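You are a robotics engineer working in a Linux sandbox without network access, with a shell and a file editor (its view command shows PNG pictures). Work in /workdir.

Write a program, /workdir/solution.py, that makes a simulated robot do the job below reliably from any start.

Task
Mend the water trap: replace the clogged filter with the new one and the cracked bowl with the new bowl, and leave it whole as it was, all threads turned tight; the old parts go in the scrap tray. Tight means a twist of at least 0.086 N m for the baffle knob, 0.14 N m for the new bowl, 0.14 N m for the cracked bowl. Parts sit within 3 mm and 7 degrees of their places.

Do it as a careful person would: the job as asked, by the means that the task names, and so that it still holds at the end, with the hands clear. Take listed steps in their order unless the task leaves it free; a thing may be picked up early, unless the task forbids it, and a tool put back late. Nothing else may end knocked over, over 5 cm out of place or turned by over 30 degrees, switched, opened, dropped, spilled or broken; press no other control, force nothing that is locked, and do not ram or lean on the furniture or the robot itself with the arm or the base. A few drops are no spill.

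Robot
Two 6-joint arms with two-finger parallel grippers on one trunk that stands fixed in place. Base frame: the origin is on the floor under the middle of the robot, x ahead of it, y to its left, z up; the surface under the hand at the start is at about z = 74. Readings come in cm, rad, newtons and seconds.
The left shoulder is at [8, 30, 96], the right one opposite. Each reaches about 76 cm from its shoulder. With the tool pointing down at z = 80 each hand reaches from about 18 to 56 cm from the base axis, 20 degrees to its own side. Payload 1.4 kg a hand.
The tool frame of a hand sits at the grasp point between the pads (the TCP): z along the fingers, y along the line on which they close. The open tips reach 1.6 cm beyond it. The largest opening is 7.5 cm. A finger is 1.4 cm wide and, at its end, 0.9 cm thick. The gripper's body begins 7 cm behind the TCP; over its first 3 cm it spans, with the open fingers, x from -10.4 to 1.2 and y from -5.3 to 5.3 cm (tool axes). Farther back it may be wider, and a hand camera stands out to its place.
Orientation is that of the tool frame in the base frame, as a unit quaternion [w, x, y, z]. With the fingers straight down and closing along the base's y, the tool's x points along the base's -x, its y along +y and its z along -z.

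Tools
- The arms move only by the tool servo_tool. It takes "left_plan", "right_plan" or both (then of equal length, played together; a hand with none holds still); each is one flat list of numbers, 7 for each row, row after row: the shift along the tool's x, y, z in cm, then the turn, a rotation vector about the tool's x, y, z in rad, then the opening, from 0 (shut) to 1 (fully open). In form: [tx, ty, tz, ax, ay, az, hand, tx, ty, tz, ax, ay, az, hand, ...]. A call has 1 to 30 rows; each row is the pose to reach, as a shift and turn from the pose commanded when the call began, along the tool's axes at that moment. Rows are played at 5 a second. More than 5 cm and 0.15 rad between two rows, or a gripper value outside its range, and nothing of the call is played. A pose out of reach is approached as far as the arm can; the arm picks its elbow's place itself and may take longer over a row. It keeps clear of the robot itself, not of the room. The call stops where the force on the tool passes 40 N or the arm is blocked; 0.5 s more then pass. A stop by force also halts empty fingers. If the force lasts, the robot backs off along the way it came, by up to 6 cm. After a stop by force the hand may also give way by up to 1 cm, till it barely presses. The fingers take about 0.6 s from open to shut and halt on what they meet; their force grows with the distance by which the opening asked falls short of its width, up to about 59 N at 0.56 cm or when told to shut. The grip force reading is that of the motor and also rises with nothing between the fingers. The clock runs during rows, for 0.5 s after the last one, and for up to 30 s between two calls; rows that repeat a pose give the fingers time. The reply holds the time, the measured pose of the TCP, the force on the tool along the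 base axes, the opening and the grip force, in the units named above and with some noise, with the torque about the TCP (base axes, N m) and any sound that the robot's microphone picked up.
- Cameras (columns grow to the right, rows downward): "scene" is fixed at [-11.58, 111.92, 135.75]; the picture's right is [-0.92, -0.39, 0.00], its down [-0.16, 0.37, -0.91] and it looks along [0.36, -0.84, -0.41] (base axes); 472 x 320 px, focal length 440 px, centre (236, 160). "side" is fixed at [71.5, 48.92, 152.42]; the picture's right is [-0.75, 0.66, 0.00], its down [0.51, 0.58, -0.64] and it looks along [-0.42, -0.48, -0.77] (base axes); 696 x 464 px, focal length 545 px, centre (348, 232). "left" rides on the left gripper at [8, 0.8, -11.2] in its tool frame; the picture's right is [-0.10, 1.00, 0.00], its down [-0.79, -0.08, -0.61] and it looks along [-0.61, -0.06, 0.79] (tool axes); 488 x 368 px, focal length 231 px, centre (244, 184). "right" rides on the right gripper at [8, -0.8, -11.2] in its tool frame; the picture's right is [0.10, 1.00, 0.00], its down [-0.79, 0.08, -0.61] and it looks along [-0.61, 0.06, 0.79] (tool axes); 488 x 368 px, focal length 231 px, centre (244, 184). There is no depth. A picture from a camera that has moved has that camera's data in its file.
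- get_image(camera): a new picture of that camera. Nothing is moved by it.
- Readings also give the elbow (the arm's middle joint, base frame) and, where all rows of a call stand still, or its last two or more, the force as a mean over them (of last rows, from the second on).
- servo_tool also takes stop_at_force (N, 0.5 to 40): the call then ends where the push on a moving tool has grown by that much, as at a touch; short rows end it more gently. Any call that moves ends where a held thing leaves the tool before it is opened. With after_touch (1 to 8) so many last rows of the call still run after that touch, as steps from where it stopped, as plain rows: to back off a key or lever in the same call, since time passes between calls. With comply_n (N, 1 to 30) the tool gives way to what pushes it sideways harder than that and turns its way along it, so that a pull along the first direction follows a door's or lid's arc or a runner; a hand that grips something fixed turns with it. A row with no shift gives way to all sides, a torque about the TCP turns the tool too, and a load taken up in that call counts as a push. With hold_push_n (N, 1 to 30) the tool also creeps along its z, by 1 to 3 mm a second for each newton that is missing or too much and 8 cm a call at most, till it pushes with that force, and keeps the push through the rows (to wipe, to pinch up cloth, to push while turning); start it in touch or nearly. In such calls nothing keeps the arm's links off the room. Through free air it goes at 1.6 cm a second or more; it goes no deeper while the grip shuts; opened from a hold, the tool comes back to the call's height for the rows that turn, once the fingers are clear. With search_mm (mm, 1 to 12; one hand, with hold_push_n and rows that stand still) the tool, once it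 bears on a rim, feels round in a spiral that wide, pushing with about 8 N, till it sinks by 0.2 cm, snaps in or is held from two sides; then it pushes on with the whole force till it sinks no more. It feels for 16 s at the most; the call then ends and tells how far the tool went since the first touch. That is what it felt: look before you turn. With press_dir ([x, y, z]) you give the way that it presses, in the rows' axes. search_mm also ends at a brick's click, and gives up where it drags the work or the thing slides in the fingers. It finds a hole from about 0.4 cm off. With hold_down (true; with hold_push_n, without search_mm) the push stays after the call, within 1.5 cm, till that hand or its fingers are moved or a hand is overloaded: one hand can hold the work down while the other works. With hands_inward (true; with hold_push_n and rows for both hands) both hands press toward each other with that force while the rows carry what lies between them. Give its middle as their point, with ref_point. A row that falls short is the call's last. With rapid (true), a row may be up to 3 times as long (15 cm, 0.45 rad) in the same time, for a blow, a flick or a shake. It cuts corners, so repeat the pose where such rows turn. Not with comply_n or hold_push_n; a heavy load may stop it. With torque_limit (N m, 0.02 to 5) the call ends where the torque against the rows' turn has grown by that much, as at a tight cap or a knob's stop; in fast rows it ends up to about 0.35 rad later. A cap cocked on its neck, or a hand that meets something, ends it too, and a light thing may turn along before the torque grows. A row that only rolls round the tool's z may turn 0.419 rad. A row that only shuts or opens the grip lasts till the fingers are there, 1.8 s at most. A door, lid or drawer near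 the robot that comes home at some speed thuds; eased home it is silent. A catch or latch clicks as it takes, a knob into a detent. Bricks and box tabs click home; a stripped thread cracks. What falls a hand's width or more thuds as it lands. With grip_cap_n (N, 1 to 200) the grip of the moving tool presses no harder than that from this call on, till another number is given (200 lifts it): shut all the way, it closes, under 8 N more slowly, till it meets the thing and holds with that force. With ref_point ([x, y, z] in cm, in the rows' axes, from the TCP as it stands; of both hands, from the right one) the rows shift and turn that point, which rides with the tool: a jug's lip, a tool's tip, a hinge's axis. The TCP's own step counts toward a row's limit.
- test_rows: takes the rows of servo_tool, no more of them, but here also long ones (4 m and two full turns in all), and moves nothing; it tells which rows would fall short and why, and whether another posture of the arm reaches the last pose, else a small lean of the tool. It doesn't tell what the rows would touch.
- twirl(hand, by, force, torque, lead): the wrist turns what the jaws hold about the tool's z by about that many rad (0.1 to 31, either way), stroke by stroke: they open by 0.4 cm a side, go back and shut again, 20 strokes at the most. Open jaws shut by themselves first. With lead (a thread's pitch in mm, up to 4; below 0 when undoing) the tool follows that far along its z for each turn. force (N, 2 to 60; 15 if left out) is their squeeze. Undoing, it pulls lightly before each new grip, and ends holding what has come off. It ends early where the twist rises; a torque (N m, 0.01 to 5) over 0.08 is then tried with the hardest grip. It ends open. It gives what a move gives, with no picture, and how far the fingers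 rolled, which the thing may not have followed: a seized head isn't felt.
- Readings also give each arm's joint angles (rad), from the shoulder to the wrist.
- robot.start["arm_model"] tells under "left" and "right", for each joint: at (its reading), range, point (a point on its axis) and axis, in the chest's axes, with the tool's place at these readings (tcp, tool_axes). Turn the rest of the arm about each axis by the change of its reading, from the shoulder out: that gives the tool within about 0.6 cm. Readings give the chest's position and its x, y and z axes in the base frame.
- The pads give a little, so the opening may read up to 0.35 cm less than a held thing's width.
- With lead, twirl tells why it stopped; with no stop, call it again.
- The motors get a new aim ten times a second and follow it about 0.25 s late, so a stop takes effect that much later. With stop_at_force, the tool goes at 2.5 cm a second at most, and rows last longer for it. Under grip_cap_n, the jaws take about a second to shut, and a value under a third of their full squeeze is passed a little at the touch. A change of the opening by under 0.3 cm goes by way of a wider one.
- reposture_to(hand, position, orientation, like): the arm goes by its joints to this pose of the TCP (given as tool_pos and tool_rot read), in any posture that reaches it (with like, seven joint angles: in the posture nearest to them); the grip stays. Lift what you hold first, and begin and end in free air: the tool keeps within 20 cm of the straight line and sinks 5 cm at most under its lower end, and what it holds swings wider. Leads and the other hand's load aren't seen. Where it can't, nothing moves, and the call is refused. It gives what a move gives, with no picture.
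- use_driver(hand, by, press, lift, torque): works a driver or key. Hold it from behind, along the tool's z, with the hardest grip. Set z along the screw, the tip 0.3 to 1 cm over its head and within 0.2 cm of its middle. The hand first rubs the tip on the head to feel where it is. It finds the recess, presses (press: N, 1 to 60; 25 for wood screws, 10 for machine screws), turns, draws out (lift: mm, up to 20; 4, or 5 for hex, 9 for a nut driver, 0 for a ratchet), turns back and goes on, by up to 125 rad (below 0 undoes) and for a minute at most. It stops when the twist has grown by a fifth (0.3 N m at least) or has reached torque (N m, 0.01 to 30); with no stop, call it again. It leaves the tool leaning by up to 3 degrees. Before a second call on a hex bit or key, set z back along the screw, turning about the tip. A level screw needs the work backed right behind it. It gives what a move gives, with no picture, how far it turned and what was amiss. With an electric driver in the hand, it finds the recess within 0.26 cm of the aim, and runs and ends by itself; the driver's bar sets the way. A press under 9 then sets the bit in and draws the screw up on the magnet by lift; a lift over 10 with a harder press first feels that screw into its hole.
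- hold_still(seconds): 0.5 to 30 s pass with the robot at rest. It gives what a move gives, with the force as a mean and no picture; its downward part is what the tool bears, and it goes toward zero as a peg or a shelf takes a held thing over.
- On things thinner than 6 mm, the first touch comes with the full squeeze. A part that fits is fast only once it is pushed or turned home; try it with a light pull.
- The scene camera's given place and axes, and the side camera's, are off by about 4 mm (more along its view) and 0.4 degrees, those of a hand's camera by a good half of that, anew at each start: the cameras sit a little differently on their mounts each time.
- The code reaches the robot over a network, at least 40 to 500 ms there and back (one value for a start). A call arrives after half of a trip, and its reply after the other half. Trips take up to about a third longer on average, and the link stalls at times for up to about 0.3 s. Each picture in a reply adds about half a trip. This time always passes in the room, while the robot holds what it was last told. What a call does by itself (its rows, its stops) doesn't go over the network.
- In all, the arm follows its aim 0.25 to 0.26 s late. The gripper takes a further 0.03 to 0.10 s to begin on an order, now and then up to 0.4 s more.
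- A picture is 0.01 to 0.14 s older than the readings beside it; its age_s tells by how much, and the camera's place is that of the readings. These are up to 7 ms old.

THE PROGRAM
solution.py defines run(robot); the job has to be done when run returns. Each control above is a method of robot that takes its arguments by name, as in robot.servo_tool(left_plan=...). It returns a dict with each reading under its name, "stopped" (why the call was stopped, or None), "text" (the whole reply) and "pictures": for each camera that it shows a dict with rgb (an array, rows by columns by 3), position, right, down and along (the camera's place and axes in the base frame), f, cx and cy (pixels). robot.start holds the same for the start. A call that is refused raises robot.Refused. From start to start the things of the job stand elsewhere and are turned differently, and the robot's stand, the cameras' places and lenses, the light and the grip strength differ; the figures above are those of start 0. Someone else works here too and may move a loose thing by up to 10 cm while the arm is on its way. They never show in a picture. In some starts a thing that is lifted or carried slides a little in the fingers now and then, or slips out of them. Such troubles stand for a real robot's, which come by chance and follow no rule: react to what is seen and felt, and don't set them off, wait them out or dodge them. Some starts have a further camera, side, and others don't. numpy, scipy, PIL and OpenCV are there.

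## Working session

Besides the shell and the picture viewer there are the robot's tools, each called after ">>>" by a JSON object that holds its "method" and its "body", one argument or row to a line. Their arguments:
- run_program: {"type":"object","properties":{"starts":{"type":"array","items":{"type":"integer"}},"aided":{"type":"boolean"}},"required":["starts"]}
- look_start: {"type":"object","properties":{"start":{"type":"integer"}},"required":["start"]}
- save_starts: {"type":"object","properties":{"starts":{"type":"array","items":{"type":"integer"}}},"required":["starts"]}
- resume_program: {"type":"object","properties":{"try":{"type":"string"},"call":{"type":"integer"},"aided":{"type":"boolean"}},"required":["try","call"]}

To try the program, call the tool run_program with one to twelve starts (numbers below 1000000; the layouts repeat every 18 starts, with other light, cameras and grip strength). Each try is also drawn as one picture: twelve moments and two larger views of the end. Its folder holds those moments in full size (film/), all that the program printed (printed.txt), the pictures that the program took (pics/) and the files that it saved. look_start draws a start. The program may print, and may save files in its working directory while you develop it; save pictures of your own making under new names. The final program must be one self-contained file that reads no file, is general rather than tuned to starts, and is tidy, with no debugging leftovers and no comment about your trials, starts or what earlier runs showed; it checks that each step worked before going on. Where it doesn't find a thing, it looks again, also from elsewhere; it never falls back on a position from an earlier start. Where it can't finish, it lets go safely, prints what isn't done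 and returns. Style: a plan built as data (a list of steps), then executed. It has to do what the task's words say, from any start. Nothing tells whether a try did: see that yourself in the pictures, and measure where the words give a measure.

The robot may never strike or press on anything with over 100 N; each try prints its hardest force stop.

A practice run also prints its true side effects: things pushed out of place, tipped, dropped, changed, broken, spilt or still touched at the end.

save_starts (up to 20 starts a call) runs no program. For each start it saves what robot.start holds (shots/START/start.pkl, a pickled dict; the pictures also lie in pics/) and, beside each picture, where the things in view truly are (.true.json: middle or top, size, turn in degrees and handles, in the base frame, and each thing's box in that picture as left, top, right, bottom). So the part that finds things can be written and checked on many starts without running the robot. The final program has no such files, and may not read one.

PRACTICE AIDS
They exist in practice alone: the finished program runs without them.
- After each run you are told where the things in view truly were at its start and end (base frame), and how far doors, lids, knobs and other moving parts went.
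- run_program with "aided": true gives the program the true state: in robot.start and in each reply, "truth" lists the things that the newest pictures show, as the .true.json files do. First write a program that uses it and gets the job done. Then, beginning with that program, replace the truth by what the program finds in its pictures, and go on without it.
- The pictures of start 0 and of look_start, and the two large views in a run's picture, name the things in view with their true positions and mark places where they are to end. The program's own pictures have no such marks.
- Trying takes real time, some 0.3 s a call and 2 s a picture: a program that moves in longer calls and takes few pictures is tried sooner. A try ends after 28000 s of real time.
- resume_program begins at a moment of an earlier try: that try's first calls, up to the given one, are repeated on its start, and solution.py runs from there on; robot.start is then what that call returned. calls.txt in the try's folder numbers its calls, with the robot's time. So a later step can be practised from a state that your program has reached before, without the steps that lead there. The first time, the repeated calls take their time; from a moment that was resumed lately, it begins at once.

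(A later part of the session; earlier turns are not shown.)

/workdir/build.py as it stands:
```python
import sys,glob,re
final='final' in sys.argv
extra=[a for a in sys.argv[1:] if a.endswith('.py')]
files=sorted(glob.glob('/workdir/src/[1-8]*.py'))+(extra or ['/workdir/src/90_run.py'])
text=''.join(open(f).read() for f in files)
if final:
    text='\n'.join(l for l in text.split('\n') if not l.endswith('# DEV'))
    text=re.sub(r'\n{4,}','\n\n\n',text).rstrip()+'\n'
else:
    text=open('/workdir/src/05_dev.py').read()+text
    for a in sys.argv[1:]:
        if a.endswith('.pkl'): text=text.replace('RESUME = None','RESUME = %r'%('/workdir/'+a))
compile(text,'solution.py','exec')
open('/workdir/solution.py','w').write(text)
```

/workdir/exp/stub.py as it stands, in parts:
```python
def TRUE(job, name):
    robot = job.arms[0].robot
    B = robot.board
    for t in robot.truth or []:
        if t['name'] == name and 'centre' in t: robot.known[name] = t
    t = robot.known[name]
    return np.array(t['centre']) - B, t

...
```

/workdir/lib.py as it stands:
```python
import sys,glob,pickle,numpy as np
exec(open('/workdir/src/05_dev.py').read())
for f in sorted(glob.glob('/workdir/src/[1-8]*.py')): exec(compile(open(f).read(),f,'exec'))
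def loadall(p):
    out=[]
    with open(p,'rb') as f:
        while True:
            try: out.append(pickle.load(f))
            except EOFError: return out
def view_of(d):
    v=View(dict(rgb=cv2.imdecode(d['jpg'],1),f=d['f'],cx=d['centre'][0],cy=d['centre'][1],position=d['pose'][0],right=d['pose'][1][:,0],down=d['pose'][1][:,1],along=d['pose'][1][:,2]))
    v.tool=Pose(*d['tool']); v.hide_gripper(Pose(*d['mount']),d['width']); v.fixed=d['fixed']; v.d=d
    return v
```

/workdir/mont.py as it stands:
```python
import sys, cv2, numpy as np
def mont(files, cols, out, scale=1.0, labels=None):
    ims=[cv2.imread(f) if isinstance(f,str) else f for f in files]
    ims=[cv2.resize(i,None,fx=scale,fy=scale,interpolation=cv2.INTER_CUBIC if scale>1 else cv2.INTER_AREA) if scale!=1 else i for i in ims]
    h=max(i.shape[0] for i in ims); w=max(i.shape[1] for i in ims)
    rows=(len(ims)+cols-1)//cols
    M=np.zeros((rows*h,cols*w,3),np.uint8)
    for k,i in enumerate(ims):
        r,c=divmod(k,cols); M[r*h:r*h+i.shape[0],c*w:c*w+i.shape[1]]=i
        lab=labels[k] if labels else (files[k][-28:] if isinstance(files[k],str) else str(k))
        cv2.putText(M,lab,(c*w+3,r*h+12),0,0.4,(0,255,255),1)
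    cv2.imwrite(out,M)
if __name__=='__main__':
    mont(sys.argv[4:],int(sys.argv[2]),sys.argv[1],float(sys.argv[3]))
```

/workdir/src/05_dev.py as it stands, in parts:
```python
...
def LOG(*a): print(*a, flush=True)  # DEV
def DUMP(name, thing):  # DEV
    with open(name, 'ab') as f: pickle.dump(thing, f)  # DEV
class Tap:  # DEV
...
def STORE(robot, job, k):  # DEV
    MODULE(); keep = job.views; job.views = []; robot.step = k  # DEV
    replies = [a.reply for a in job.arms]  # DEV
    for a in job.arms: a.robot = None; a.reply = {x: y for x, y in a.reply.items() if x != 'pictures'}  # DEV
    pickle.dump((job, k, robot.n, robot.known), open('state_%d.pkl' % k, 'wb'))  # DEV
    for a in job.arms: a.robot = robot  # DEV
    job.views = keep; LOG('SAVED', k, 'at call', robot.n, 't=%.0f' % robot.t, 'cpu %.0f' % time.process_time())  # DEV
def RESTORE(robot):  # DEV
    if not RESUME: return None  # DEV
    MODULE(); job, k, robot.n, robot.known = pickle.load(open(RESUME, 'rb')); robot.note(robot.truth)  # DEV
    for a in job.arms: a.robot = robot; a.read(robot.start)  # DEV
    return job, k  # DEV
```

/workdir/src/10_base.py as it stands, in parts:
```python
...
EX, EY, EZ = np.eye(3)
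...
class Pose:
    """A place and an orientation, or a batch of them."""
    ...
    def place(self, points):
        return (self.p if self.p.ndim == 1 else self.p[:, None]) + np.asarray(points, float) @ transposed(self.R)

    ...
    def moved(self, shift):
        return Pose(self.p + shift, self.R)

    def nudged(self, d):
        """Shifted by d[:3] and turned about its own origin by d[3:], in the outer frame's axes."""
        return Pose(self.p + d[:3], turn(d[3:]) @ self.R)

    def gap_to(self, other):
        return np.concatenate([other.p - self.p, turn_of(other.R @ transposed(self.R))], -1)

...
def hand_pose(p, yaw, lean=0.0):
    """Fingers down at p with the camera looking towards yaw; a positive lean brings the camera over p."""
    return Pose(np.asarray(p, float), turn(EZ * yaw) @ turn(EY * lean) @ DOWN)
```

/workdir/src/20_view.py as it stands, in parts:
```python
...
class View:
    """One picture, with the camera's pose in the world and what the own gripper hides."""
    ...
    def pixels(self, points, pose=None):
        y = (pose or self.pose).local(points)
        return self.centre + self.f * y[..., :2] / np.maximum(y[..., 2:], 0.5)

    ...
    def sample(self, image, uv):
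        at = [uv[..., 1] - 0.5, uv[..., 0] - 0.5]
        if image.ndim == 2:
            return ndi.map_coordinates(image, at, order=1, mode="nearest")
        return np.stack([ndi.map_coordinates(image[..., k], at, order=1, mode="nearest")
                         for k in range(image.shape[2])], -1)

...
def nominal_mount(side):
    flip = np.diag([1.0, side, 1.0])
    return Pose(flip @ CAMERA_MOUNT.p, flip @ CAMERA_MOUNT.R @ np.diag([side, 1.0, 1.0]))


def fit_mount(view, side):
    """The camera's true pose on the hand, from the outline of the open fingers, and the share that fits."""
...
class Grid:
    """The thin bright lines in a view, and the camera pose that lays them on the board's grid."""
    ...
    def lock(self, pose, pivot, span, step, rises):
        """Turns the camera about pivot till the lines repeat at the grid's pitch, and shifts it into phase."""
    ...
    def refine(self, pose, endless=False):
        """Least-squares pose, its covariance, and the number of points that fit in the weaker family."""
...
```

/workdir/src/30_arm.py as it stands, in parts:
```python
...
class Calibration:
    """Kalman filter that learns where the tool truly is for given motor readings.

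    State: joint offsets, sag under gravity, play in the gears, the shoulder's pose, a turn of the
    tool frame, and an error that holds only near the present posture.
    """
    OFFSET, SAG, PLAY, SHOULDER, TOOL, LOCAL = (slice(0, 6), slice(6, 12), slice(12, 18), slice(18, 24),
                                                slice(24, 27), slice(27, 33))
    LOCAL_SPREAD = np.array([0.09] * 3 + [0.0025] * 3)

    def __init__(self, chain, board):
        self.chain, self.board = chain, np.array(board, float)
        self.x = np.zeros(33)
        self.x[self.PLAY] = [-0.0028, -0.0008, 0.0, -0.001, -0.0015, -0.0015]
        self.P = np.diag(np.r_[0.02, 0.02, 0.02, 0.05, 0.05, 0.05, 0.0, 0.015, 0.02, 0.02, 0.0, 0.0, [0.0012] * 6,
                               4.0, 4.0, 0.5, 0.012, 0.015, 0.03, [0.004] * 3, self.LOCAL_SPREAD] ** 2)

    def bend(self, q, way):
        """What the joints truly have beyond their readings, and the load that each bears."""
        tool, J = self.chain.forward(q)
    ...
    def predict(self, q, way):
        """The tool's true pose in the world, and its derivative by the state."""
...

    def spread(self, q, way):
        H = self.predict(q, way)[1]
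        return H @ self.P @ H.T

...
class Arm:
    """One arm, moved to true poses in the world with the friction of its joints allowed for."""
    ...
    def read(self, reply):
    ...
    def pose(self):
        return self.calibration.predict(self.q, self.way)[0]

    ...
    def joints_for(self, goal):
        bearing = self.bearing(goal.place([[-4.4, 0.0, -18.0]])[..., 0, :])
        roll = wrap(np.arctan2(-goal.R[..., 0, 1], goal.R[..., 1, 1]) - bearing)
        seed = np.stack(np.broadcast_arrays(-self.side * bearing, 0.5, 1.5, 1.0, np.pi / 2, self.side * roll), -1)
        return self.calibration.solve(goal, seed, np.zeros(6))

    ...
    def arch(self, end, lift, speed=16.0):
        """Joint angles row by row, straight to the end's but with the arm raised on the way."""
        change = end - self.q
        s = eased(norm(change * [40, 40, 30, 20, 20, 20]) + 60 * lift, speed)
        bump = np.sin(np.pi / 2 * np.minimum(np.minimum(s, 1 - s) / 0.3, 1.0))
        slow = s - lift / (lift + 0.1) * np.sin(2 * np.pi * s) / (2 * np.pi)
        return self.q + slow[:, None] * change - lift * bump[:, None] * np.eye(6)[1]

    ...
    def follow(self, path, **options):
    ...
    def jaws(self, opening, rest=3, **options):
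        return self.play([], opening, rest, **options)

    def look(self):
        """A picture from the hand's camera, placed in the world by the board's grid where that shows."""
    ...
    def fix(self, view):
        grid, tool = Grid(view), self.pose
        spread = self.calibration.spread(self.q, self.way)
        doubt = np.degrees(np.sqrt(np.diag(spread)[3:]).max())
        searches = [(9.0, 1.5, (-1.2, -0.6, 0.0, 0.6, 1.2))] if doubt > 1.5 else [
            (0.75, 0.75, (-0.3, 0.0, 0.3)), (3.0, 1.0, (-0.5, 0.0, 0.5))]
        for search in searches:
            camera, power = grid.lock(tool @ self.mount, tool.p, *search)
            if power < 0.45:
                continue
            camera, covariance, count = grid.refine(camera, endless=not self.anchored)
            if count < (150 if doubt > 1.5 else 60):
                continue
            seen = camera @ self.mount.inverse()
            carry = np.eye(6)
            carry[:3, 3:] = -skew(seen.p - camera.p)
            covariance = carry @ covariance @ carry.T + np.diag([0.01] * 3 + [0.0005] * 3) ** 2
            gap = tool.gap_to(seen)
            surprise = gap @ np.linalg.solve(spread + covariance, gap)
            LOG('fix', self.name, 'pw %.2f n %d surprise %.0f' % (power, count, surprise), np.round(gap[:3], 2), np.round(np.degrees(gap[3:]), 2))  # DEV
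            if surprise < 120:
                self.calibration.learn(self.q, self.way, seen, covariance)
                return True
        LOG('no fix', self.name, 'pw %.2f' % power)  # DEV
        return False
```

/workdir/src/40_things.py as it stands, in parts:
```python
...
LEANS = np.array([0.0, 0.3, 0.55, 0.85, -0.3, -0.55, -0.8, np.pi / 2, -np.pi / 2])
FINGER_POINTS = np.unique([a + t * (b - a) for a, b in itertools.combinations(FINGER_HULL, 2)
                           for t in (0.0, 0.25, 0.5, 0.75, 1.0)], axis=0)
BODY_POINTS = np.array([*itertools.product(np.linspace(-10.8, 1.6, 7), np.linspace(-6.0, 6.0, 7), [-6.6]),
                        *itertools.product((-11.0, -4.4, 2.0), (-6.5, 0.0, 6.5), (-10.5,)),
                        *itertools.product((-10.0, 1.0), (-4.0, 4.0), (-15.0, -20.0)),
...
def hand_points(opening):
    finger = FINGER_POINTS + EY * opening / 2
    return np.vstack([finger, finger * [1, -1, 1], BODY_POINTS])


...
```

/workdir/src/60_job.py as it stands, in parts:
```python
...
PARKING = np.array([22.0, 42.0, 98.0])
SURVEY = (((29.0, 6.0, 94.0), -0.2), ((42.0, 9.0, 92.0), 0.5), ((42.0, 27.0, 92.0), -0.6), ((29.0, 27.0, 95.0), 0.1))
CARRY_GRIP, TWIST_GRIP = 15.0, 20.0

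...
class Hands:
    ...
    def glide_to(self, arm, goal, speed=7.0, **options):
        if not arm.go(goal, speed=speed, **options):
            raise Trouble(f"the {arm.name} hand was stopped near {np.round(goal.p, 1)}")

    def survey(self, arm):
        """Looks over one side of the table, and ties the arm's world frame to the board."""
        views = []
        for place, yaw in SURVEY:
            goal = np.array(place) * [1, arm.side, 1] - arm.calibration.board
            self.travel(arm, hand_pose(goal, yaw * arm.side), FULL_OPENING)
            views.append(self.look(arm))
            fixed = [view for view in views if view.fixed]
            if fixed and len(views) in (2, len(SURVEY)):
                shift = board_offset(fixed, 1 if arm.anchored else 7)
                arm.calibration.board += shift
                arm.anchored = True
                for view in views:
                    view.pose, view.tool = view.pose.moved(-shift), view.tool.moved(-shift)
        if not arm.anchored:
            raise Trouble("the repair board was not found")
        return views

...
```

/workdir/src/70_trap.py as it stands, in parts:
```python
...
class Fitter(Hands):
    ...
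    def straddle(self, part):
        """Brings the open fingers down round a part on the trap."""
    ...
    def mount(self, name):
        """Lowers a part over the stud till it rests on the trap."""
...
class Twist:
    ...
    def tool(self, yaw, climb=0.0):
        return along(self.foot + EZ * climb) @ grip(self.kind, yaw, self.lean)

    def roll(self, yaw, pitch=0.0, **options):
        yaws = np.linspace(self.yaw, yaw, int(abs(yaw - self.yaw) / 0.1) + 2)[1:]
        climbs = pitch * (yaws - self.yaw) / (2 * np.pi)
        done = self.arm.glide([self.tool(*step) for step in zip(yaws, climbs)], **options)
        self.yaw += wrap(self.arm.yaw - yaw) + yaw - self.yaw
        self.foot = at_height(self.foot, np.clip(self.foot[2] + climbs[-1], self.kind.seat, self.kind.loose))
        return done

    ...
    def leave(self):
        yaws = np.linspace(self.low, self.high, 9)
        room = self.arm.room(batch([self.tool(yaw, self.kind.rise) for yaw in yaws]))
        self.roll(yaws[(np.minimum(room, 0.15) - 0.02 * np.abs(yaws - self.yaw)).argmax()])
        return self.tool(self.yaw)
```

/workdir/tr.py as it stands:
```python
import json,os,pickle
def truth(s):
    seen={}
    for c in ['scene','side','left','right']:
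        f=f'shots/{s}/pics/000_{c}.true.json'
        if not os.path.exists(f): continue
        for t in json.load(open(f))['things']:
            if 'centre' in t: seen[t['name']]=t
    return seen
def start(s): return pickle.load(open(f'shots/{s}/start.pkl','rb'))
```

View /workdir/view/a.png

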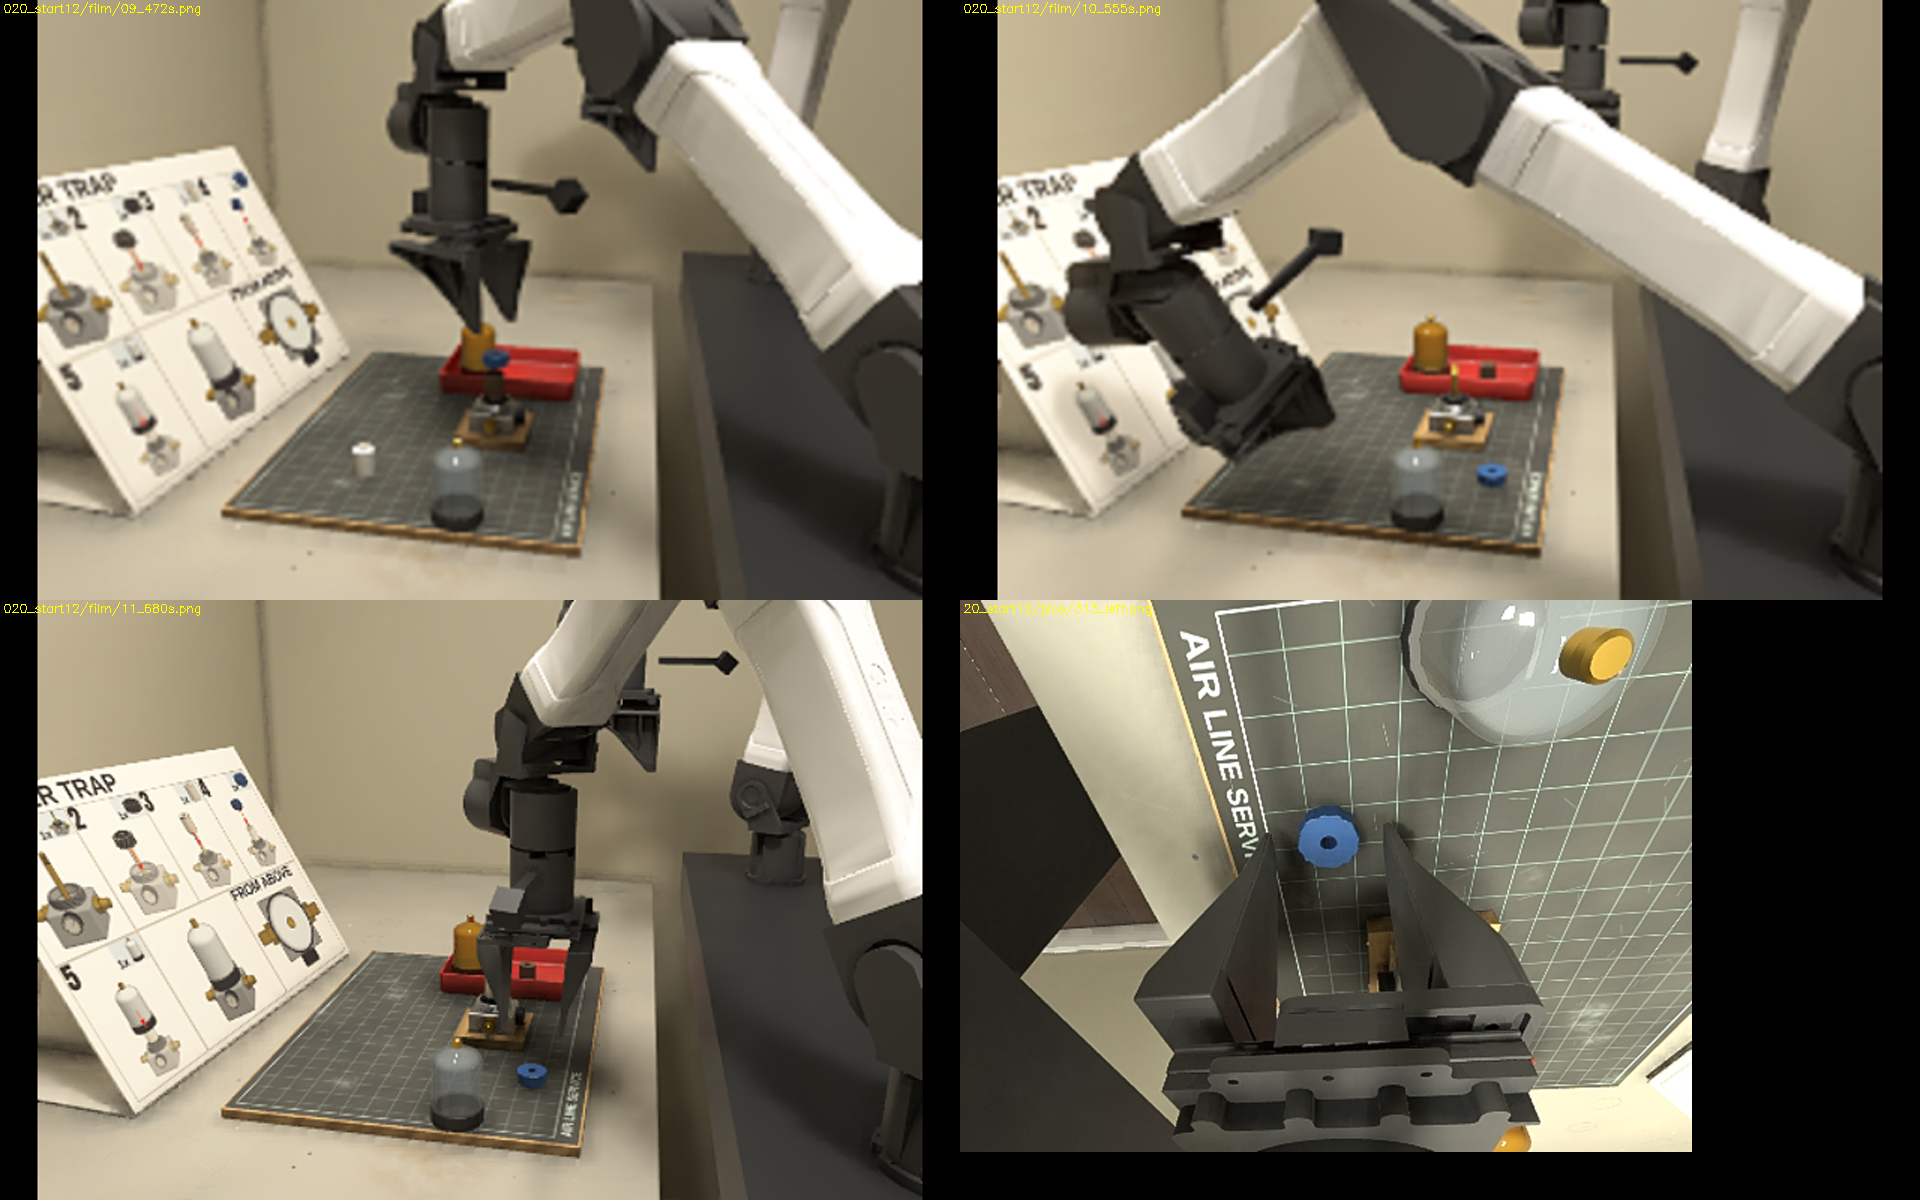

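```bash
cd /workdir; cat > t7.py <<'E'
from lib import *
import tr
for s in range(36):
    st=tr.start(s); out=[]
    for n,side in (('left',1),('right',-1)):
        m,sh=fit_mount(View(st['pictures'][n]),side); g=nominal_mount(side).gap_to(m)
        out.append('%.2f %s %s'%(sh,np.round(g[:3],2),np.round(np.degrees(g[3:]),1)))
    if s<19: print(s,*out)
E
python3 t7.py; cat > t8.py <<'E'
from lib import *
import lib,tr
run,s,hand=sys.argv[1],int(sys.argv[2]),sys.argv[3]
class R: start=tr.start(s)
D=[d for d in loadall('runs/%s/views.pkl'%run) if d['hand']==hand]
obs=[]
for d in D[:40]:
    v=view_of(d); v.pose=v.pose.moved(d['board']-D[-1]['board']); g=Grid(v)
    c,pw=g.lock(v.pose,v.tool.p,3.0,1.0,(-0.5,0,0.5)); c,cov,n=g.refine(c)
    if n>100: obs.append((d['n'],d['q'],c,n))
a=Arm(R,hand,D[-1]['board']); mount=Pose(*D[0]['mount']); cal=a.calibration; x0=cal.x.copy(); sd=np.sqrt(np.diag(cal.P))+1e-9
def res(z,free):
    cal.x=x0.copy(); cal.x[:27]+=z[:27]*sd[:27]; m=mount.nudged(z[27:]*np.r_[[.3]*3,[.02]*3]*free)
    return np.r_[np.concatenate([(cal.predict(q,np.zeros(6))[0]@m).gap_to(c)/np.r_[[.1]*3,[.003]*3] for n,q,c,k in obs]),z]
for free in (0,1):
    f=least_squares(res,np.zeros(33),args=(free,),loss='soft_l1'); r=f.fun[:-33].reshape(-1,6)
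    print('cost %.0f'%f.cost,'z',np.round(f.x,1)); print(np.round(r.std(0),2))
    if free: print(np.c_[[o[0] for o in obs],[o[3] for o in obs],np.round(r,1)][:14])
E
python3 t8.py 020_start12 12 left
```

```text
0 0.97 [-0.    0.13  0.09] [-0. -0.  0.] 0.97 [-0.   -0.2   0.04] [ 0.1 -0.3 -0.1]
1 0.99 [-0.34 -0.1   0.13] [-0.2  0.   0. ] 0.95 [ 0.16 -0.1   0.01] [-0.  -0.2  0. ]
2 0.95 [-0.2   0.04  0.31] [ 0.  -0.1  0.1] 0.94 [ 0.03 -0.15  0.14] [ 0.3 -0.2 -0. ]
3 0.90 [-0.13 -0.04  0.06] [-0.1  0.4  0. ] 0.84 [ 0.16  0.13 -0.24] [ 0.   0.2 -0. ]
4 0.84 [ 0.14 -0.17 -0.05] [ 0.2  0.1 -0.1] 0.85 [ 0.13 -0.34 -0.11] [ 0.1 -0.  -0.1]
5 0.93 [ 0.15 -0.12 -0.2 ] [ 0.   0.3 -0.1] 0.88 [-0.04 -0.11  0.08] [-0.  -0.  -0.2]
6 0.91 [ 0.22 -0.26 -0.24] [-0.1  0.1  0.1] 0.80 [-0.04  0.08  0.08] [-0.1 -0.1  0.2]
7 0.94 [-0.43 -0.31  0.25] [-0.2  0.3  0.1] 0.94 [-0.26 -0.11  0.39] [-0.1  0.   0.3]
8 0.91 [ 0.04 -0.08 -0.12] [ 0.2 -0.2 -0.5] 0.97 [-0.12 -0.04 -0.08] [ 0.1 -0.  -0.1]
9 0.99 [-0.09 -0.01  0.01] [-0.1  0.   0. ] 0.89 [-0.53 -0.01  0.29] [-0.  -0.1 -0.1]
10 0.95 [-0.11  0.08 -0.07] [-0.2 -0.1  0.1] 0.79 [ 0.05  0.21 -0.42] [-0.1  0.2  0. ]
11 0.99 [ 0.09 -0.02  0.22] [-0.1  0.  -0.1] 0.96 [-0.31  0.    0.16] [ 0.1  0.2 -0.4]
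12 0.97 [-0.09 -0.12  0.06] [ 0.  -0.2 -0. ] 0.97 [-0.13  0.12 -0.22] [-0.1 -0.1  0. ]
13 0.95 [-0.12 -0.13  0.14] [-0.1  0.   0.1] 0.97 [ 0.04  0.25 -0.15] [-0. -0.  0.]
14 0.96 [ 0.09 -0.11 -0.02] [-0.1 -0.3 -0.1] 0.89 [-0.11  0.2  -0.02] [ 0.2 -0.3 -0. ]
15 0.91 [-0.27  0.1   0.48] [-0.1 -0.   0.1] 0.99 [ 0.02 -0.12 -0.02] [ 0.   0.1 -0.1]
16 0.99 [-0.11 -0.11  0.06] [-0.3  0.1 -0. ] 0.95 [-0.21 -0.01 -0.1 ] [-0.  -0.1  0.1]
17 0.94 [-0.04  0.03  0.2 ] [-0.  -0.2  0.1] 0.90 [ 0.32  0.05 -0.13] [ 0.1  0.  -0.1]
18 0.99 [ 0.42  0.31 -0.35] [-0.  -0.1  0.1] 1.00 [ 0.03 -0.13 -0.  ] [-0.2 -0.1  0.1]
cost 76 z [ 0.1 -0.1  0.7  0.1  0.1  2.2  0.  -0.7  0.6 -2.  -0.   0.   0.   0.   0.   0.  -0.   0.   0.2  0.4 -0.9  0.1 -1.5 -0.1  0.4  0.   0.6  0.   0.   0.   0.   0.   0. ]
[0.65 4.22 0.51 0.36 0.52 0.8 ]
cost 74 z [ 0.1 -0.1  0.6  0.1  0.1  2.   0.  -0.6  0.3 -2.   0.  -0.   0.  -0.  -0.  -0.   0.   0.   0.2  0.4 -0.8  0.1 -1.5 -0.1 -0.  -0.  -0.1 -0.1 -0.2  0.1  0.1 -0.  -0.2]
[0.66 4.18 0.51 0.35 0.52 0.8 ]
[[  12.   175.     0.1    1.3    0.8   -0.5    0.1    0.2]
 [  14.  1046.    -0.9    0.1    0.6   -0.     0.3   -1.8]
 [  16.   292.     0.3  -18.7   -0.1    0.2    0.8   -0.6]
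 [  18.   406.    -0.9  -19.1    0.6   -0.8   -0.5   -1.3]
 [  20.  1162.     1.     0.9    0.1   -0.3   -1.1    1.3]
 [  23.  1153.     1.2    1.1    0.5   -0.3    0.3    0.4]
 [  29.   897.    -0.1   -0.2    0.    -0.9    0.5    0.2]
 [  36.   964.     0.1    0.2   -0.5   -0.2   -0.     0.1]
 [  43.   933.     0.2    0.2   -0.6    0.2   -0.3    0.2]
 [  50.   946.     0.1    0.1   -0.8    0.2   -0.2    0.4]
 [  54.   498.     1.     0.9    1.1   -1.2    0.5    0.8]
 [  58.   771.     0.3    0.5    0.3    0.    -0.2    0.4]
 [  61.   507.    -0.4   -0.5    0.3    0.1   -0.1   -0.7]
 [  65.   769.     0.2    0.3    0.3   -0.    -0.1    0.2]]
```

```bash
cd /workdir; cat > exp/e11.py <<'E'

def run(robot):
    robot = Tap(robot); B = np.zeros(3)
    L, R = Arm(robot, 'left', B), Arm(robot, 'right', B)
    L.follow(L.arch(L.joints_for(hand_pose([33, 16, 95], 0.0)), 0), opening=4.75)
    R.follow(R.arch(R.joints_for(hand_pose([38, 2, 92], 1.57, -0.85)), 0.05))
    for yaw in (0.0, -1.57, -0.8):
        L.follow(L.arch(L.joints_for(hand_pose([35, 18, 94], yaw)), 0))
        p = robot.get_image(camera='right')['pictures']['right']
        DUMP('g.pkl', (p, L.pose.p, L.pose.R))
E
python3 build.py exp/e11.py
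```

```text
(no output)
```

>>> {"method": "run_program", "body": {
  "starts": [14],
  "aided": true
}}

```text
start 14: the program ran to its end; ended at 20 s after 8 calls; force stops 0; side effects: none; picture: runs/021_start14/film.png
truly, at the start (base frame, cm): new filter middle [21.6, 27.6, 75.2], turned -87.0 degrees; new bowl middle [28.7, 23.0, 78.6], turned 38.0 degrees; cracked bowl middle [30.5, 6.5, 81.6], turned -90.0 degrees; scrap tray top [31.0, -8.0, 75.4], turned -90.0 degrees; water trap head middle [30.0, 6.5, 78.7], turned -90.0 degrees; scrap tray middle [31.0, -8.0, 76.2], turned -90.0 degrees; repair board middle [35.5, 5.0, 75.0], turned -90.0 degrees; trap leaflet middle [66.8, 4.8, 87.3], turned -86.0 degrees
truly, at the end (base frame, cm): new filter middle [21.6, 27.6, 75.2], turned -87.0 degrees; new bowl middle [28.7, 23.0, 78.6], turned 38.0 degrees; cracked bowl middle [30.5, 6.5, 81.6], turned -90.0 degrees; scrap tray top [31.0, -8.0, 75.4], turned -90.0 degrees; water trap head middle [30.0, 6.5, 78.7], turned -90.0 degrees; repair board middle [35.5, 5.0, 75.0], turned -90.0 degrees; scrap tray middle [31.0, -8.0, 76.2], turned -90.0 degrees; trap leaflet middle [66.8, 4.8, 87.3], turned -86.0 degrees
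```

```bash
cd /workdir; cat > t9.py <<'E'
from lib import *
from mont import mont
ims=[]
for p,tp,tR in loadall('runs/021_start14/g.pkl'):
    v=View(p); T=Pose(tp,tR); S=4
    im=cv2.resize((255*(v.rgb[...,::-1]/255)**0.5).astype(np.uint8),None,fx=S,fy=S,interpolation=cv2.INTER_CUBIC)
    for u in v.pixels(T.place(hand_points(4.75)))*S: cv2.circle(im,(int(u[0]),int(u[1])),1,(0,255,0),-1)
    c=(v.pixels(T.place([-2,0,-7]))*S).astype(int); ims.append(im[max(c[1]-300,0):c[1]+300,c[0]-300:c[0]+300])
mont(ims,3,'view/a.png')
E
python3 t9.py
```

```text
(no output)
```

View /workdir/view/a.png

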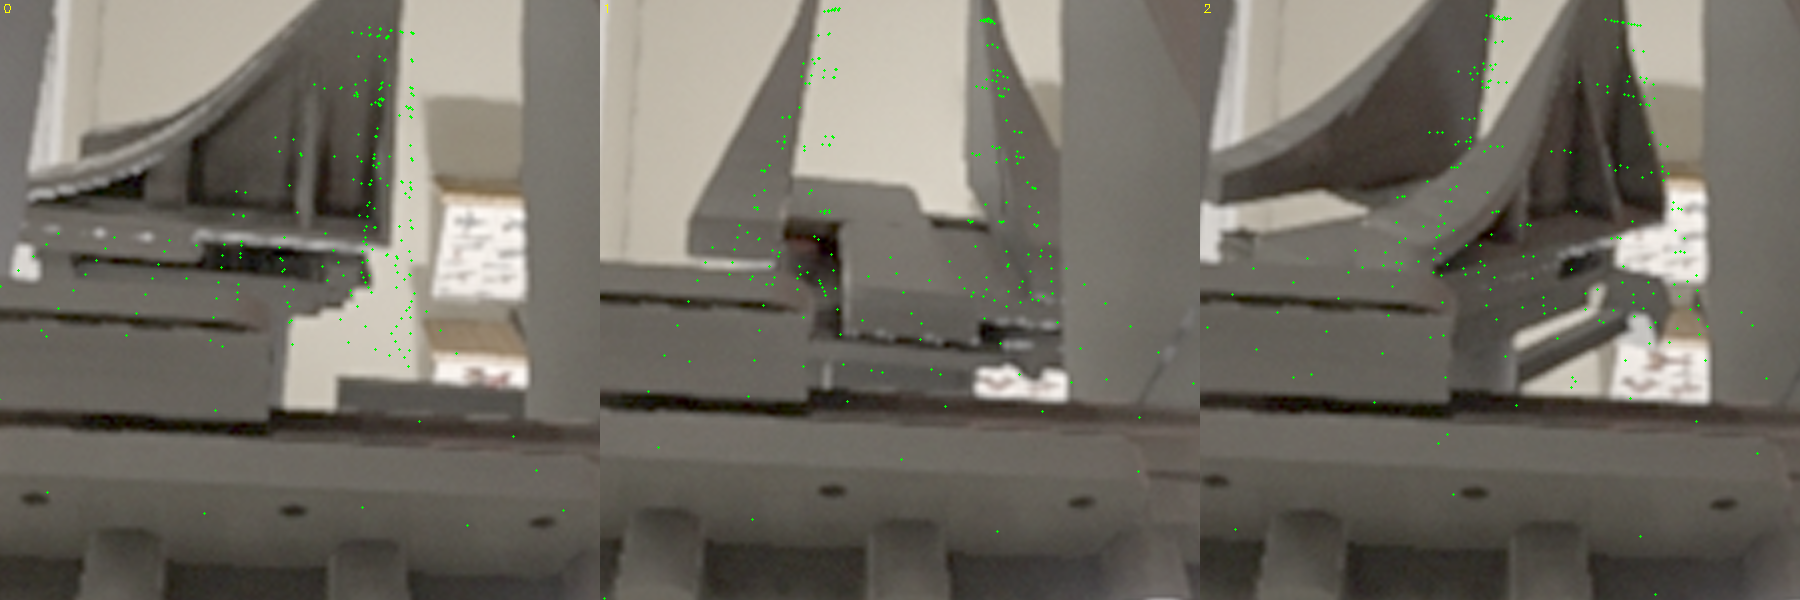

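```bash
cd /workdir; cat > t9.py <<'E'
from lib import *
from mont import mont
ims=[]
for k,(p,tp,tR) in enumerate(loadall('runs/021_start14/g.pkl')[:2]):
    v=View(p); T=Pose(tp,tR)
    a,z=np.meshgrid(np.arange(-14,6,0.03) if k==0 else np.arange(-10,10,0.03),np.arange(6,-12,-0.03))
    P=np.stack([a,-3.0+0*a,z],-1) if k==0 else np.stack([-7+0*a,a,z],-1)
    im=v.sample(v.rgb,v.pixels(T.place(P.reshape(-1,3)).reshape(P.shape)))
    im=(255*(im[...,::-1]/255)**0.5).astype(np.uint8).copy(); im[::100]=(0,255,0); im[:,::100]=(0,255,0); ims.append(im)
mont(ims,2,'view/a.png')
E
python3 t9.py
```

```text
(no output)
```

View /workdir/view/a.png

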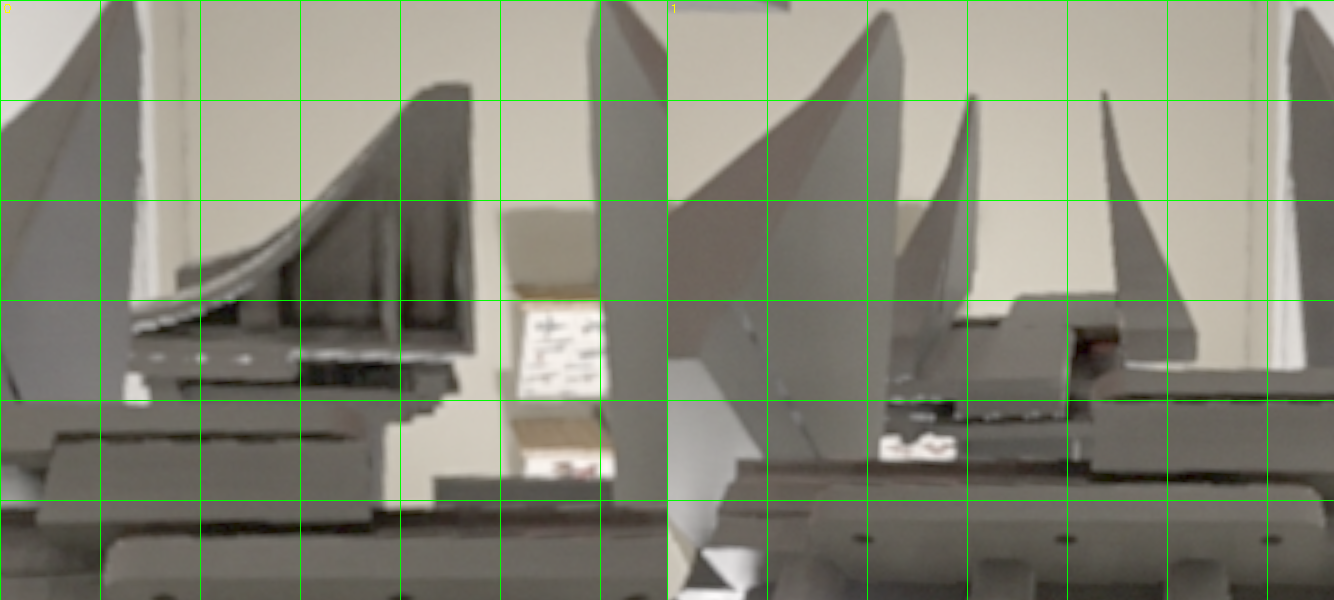

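```bash
cd /workdir; python3 - <<'E'
p='src/40_things.py'; s=open(p).read()
i=s.index('FINGER_POINTS = '); j=s.index('BODY_POINTS = ')
s=s[:i]+'''# Slices through a finger from the tip back: z, how far it reaches along -x, and its thickness.
FINGER_SLICES = ((1.6, 0.7, 0.6), (1.25, 1.25, 0.7), (0.3, 2.2, 0.8), (-0.7, 3.2, 0.9), (-1.5, 3.9, 1.1),
                 (-2.3, 4.8, 1.4), (-3.3, 6.2, 2.0), (-4.2, 7.8, 2.5), (-5.0, 10.2, 3.0))
FINGER_POINTS = np.array([[x, y, z] for z, back, thick in FINGER_SLICES for y in (0.0, thick / 2, thick)
                          for x in np.linspace(0.55, -back, int(back / 1.2) + 2)])
'''+s[j:]
s=s.replace("BODY_POINTS = np.array([*itertools.product(np.linspace(-10.8, 1.6, 7), np.linspace(-6.0, 6.0, 7), [-6.6]),\n",
"BODY_POINTS = np.array([*itertools.product(np.linspace(-10.8, 1.6, 7), np.linspace(-6.0, 6.0, 7), [-6.4]),\n                        *itertools.product((-9.2, -7.5, -5.8), (-2.4, -0.8, 0.8, 2.4), [-4.0]),\n")
open(p,'w').write(s)
p='src/60_job.py'; s=open(p).read()
i=s.index('SURVEY = '); j=s.index('CARRY_GRIP,')
s=s[:i]+'''SURVEY = (((40.0, 2.0, 90.0), 0.0), ((40.0, 8.0, 90.0), -0.9), ((31.0, 7.0, 93.0), 0.2),
          ((43.0, 14.0, 91.0), 0.5), ((42.0, 28.0, 92.0), -0.6), ((29.0, 27.0, 95.0), 0.1))
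'''+s[j:]
s=s.replace("if fixed and len(views) in (2, len(SURVEY)):","if fixed and len(views) in (3, len(SURVEY)):")
open(p,'w').write(s)
p='src/30_arm.py'; s=open(p).read()
s=s.replace('''        self.P = np.diag(np.r_[0.02, 0.02, 0.02, 0.05, 0.05, 0.05, 0.0, 0.015, 0.02, 0.02, 0.0, 0.0, [0.0012] * 6,
                               4.0, 4.0, 0.5, 0.012, 0.015, 0.03, [0.004] * 3, self.LOCAL_SPREAD] ** 2)
''','''        self.P = np.diag(self.SPREAD ** 2)
''').replace('''    LOCAL_SPREAD = np.array([0.09] * 3 + [0.0025] * 3)
''','''    LOCAL_SPREAD = np.array([0.09] * 3 + [0.0025] * 3)
    SPREAD = np.r_[0.02, 0.02, 0.02, 0.05, 0.05, 0.05, 0.0, 0.015, 0.02, 0.03, 0.0, 0.0, [0.0012] * 6,
                   2.0, 2.0, 0.5, 0.012, 0.015, 0.03, [0.004] * 3, LOCAL_SPREAD]
''').replace('''    def spread(self, q, way):''','''    def doubt(self, share):
        """Gives up a share of what was learnt."""
        self.P = self.P + share * np.diag(self.SPREAD ** 2)

    def spread(self, q, way):''')
s=s.replace("if count < (150 if doubt > 1.5 else 60):","if count < (300 if doubt > 1.5 else 60):")
s=s.replace('''            if surprise < 120:
                self.calibration.learn''','''            if surprise < 60 or count > 300 and search is searches[-1]:
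                if surprise > 60:
                    self.calibration.doubt(min(surprise / 2000, 1.0))
                self.calibration.learn''')
open(p,'w').write(s)
E
grep -v '^fix' runs/020_start8/printed.txt | cut -c1-150 | sed -n '/= 2 /,/= 3 /p;/= 5 /,/= 6 /p'
cat > exp/e12.py <<'E'

def screw(job, name, n, grips):
    part = job.bench.parts[name]; kind = part.kind
    tw = job.straddle(part); arm = tw.arm
    for k in range(n):
        tw.roll(tw.high); q0 = arm.q[5]
        arm.jaws(0.0, grip_cap_n=grips(k))
        y0 = TRUE(job, name)[1]['yaw']
        for end in (tw.high - 0.3, (tw.high + tw.low) / 2, tw.low):
            tw.roll(end, kind.pitch)
            LOG('     w %.2f' % arm.width, tw.tool(end).gap_to(arm.pose)[:3], 'lag %.0f' % (1000 * (arm.aim - arm.q)[5]), arm.reply[arm.name + '_ft_torque'][2], arm.reply[arm.name + '_grasp_force'])
        job.look(arm); c, t = TRUE(job, name); LOG(k, 'TRUE', c, t['foot_top_z'], 'turned', (y0 - t['yaw']) % 360, 'of %.0f' % np.degrees(tw.high - tw.low), t['tilt'], TRUE(job, 'water trap head')[0])
        arm.jaws(kind.width + 1.8)
    job.glide_to(arm, tw.leave().moved(EZ * kind.rise))

def run(robot):
    robot = Tap(robot)
    job, k = RESTORE(robot)
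    screw(job, 'baffle knob', 12, lambda k: 4)
    STORE(robot, job, 9)
    job.mount('new bowl')
    STORE(robot, job, 10)
    screw(job, 'new bowl', 6, lambda k: 4)
    STORE(robot, job, 11)
E
python3 build.py exp/stub.py exp/e12.py runs/020_start8/state_8.pkl
```

```text
===== 2 ('scrap', 'cracked bowl')
SAVED 2 at call 52 t=161 cpu 13
choose cracked bowl 6.46 ('left', array([-5.13,  1.58,  7.15]), array([ 0.,  0., -1.]), array([ -0.6 , -12.05,   0.4 ]))
travel left [-5.13  1.58 13.15] lift 1 short 0.00
   TRUE cracked bowl [-5.   1.5  3.4] 0 140.0
   TRUE cracked bowl [-5.   1.5  3.4] 0 140.0
   gripped cracked bowl 4.12 [-0.03  0.05 -0.11]
   TRUE cracked bowl [-5.   1.4  3.4] 0 140.0
travel left [ -0.82 -12.12  10.04] lift 2 short 0.00
   held err [0.02 0.04 0.07] 0 4.12
   TRUE cracked bowl [ -0.6 -12.2   0.4] 0 -160.0
===== 3 ('unscrew', 'baffle knob')
===== 5 ('scrap', 'clogged filter')
SAVED 5 at call 164 t=488 cpu 35
choose clogged filter 6.83 ('left', array([-5.13,  1.58,  6.45]), array([ 0.,  0., -1.]), array([ -7.08, -14.57,   0.4 ]))
travel left [-5.13  1.58 10.95] lift 2 short 0.00
   TRUE clogged filter [-5.   1.5  4.2] 0 -89.0
   TRUE clogged filter [-5.   1.5  4.2] 0 -89.0
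   gripped clogged filter 1.81 [ 0.07  0.01 -0.06]
   TRUE clogged filter [-5.   1.4  4.2] 0 -86.0
travel left [ -7.15 -14.44   7.09] lift 1 short 0.00
   held err [ 0.04  0.04 -0.01] 0 1.81
   TRUE clogged filter [ -6.9 -14.8   0.4] 0 -86.0
===== 6 ('mount', 'new filter')
```

>>> {"method": "resume_program", "body": {
  "try": "020_start8",
  "call": 235,
  "aided": true
}}

```text
start 8: the program crashed; ended at 1040 s after 132 calls; force stops 0; side effects: trap head tipped; trap head was pushed out of place; picture: runs/022_start8/film.png
truly, at the start (base frame, cm): new filter middle [40.2, 24.4, 76.2], turned 71.0 degrees; new bowl middle [42.8, 14.4, 78.6], turned 171.0 degrees; cracked bowl middle [35.5, 11.5, 81.6], turned -90.0 degrees; scrap tray top [36.0, -3.0, 75.4], turned -90.0 degrees; scrap tray middle [36.0, -3.0, 76.2], turned -90.0 degrees; water trap head middle [35.0, 11.5, 78.7], turned -90.0 degrees; repair board middle [40.5, 10.0, 75.0], turned -90.0 degrees; trap leaflet middle [71.8, 9.1, 87.3], turned -90.0 degrees
truly, at the end (base frame, cm): new filter middle [35.5, 12.4, 76.2], turned 68.0 degrees; new bowl middle [38.2, 5.2, 77.1], turned -85.0 degrees; cracked bowl middle [39.0, -9.2, 80.0], turned 165.0 degrees; scrap tray top [36.1, -3.1, 75.4], turned -90.0 degrees; repair board middle [40.4, 10.0, 75.0], turned -90.0 degrees; water trap head middle [39.7, -6.3, 78.6], turned -17.0 degrees; scrap tray middle [36.1, -3.1, 76.2], turned -90.0 degrees; trap leaflet middle [71.8, 9.1, 87.3], turned -90.0 degrees
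  0.  ] lag -15 0.03 45.4
     w 0.00 [-0.15 -0.08 -0.21] lag -14 0.02 45.4
fix left pw 0.85 n 1072 surprise 1 [ 0.02 -0.01  0.01] [-0.08  0.03 -0.07]
10 TRUE [-5.   1.5  7.9] [82.2, 83.6] turned 0.0 of 238 0 [ -0.7 -16.3   3.6]
     w 0.00 [-0.02 -0.1  -0.06] lag -18 0.03 44.9
     w 0.00 [ 0.15 -0.04 -0.03] lag -13 0.03 45.1
     w 0.00 [-0.13 -0.08 -0.16] lag -10 0.05 45.7
fix left pw 0.87 n 1095 surprise 1 [ 0.03  0.02 -0.01] [-0.04  0.02 -0.1 ]
11 TRUE [-5.   1.5  7.9] [82.2, 83.6] turned 0.0 of 238 0 [ -0.7 -16.3   3.6]
SAVED 9 at call 337 t=985 cpu 23
choose new bowl 5.85 ('left', array([2.46, 4.67, 3.7 ]), array([-0.26, -0.45, -0.85]), array([-5. ,  1.5,  3.4]))
travel left [2.46 4.67 9.7 ] lift 2 short 0.00
fix left pw 0.77 n 1581 surprise 4 [ 0.07 -0.05  0.03] [ 0.15 -0.07 -0.2 ]
   TRUE new bowl [ 2.3  4.4 -0. ] 0 171.0
fix left pw 0.81 n 1766 surprise 5 [ 0.07 -0.07 -0.12] [ 0.04 -0.03 -0.01]
   TRUE new bowl [ 2.3  4.4 -0. ] 0 171.0
fix left pw 0.80 n 1855 surprise 8 [-0.02  0.03  0.02] [0.04 0.1  0.03]
   gripped new bowl 4.07 [-0.08  0.11 -0.09]
   TRUE new bowl [ 2.4  4.3 -0. ] 0 171.0
travel left [-4.9   1.71 13.07] lift 2 short 0.00
fix left pw 0.63 n 760 surprise 3 [0.04 0.06 0.04] [ 0.09 -0.21 -0.05]
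   held err [ 0.04 -0.01 -0.01] 1 4.07
fix left pw 0.71 n 1042 surprise 7 [-0.02  0.03 -0.09] [0.06 0.18 0.16]
     miss [-0.06 -0.16] above 0.29
     miss [-0.01 -0.16] above 0.32
     miss [-0.01 -0.11] above 0.36
     miss [ 0.01 -0.09] above 0.39
     miss [ 0.01 -0.09] above 0.40
     miss [ 0.04 -0.01] above 0.46
fix left pw 0.72 n 1002 surprise 3 [ 0.04 -0.01  0.04] [-0.   -0.07 -0.  ]
     miss [0.02 0.02] above 0.44
fix left pw 0.70 n 1029 surprise 2 [-0.03  0.03  0.  ] [ 0.03  0.04 -0.  ]
     dipped [-0.38  0.04 -0.65]
fix left pw 0.68 n 1049 surprise 5 [ 0.01 -0.04 -0.07] [ 0.03  0.01 -0.06]
     down [-0.05  0.08  3.14]
fix left pw 0.65 n 691 surprise 1 [-0.   -0.01  0.02] [ 0.06 -0.09 -0.07]
   TRUE new bowl [-2.2 -4.8 -1.5] 92 -85.0
Traceback (most recent call last):
  File "solution.py", line 1396, in run
    job.mount('new bowl')
    ~~~~~~~~~^^^^^^^^^^^^
  File "solution.py", line 1304, in mount
    raise Trouble(f"the {name} did not go onto the trap")
<run_path>.Trouble: the new bowl did not go onto the trap
```

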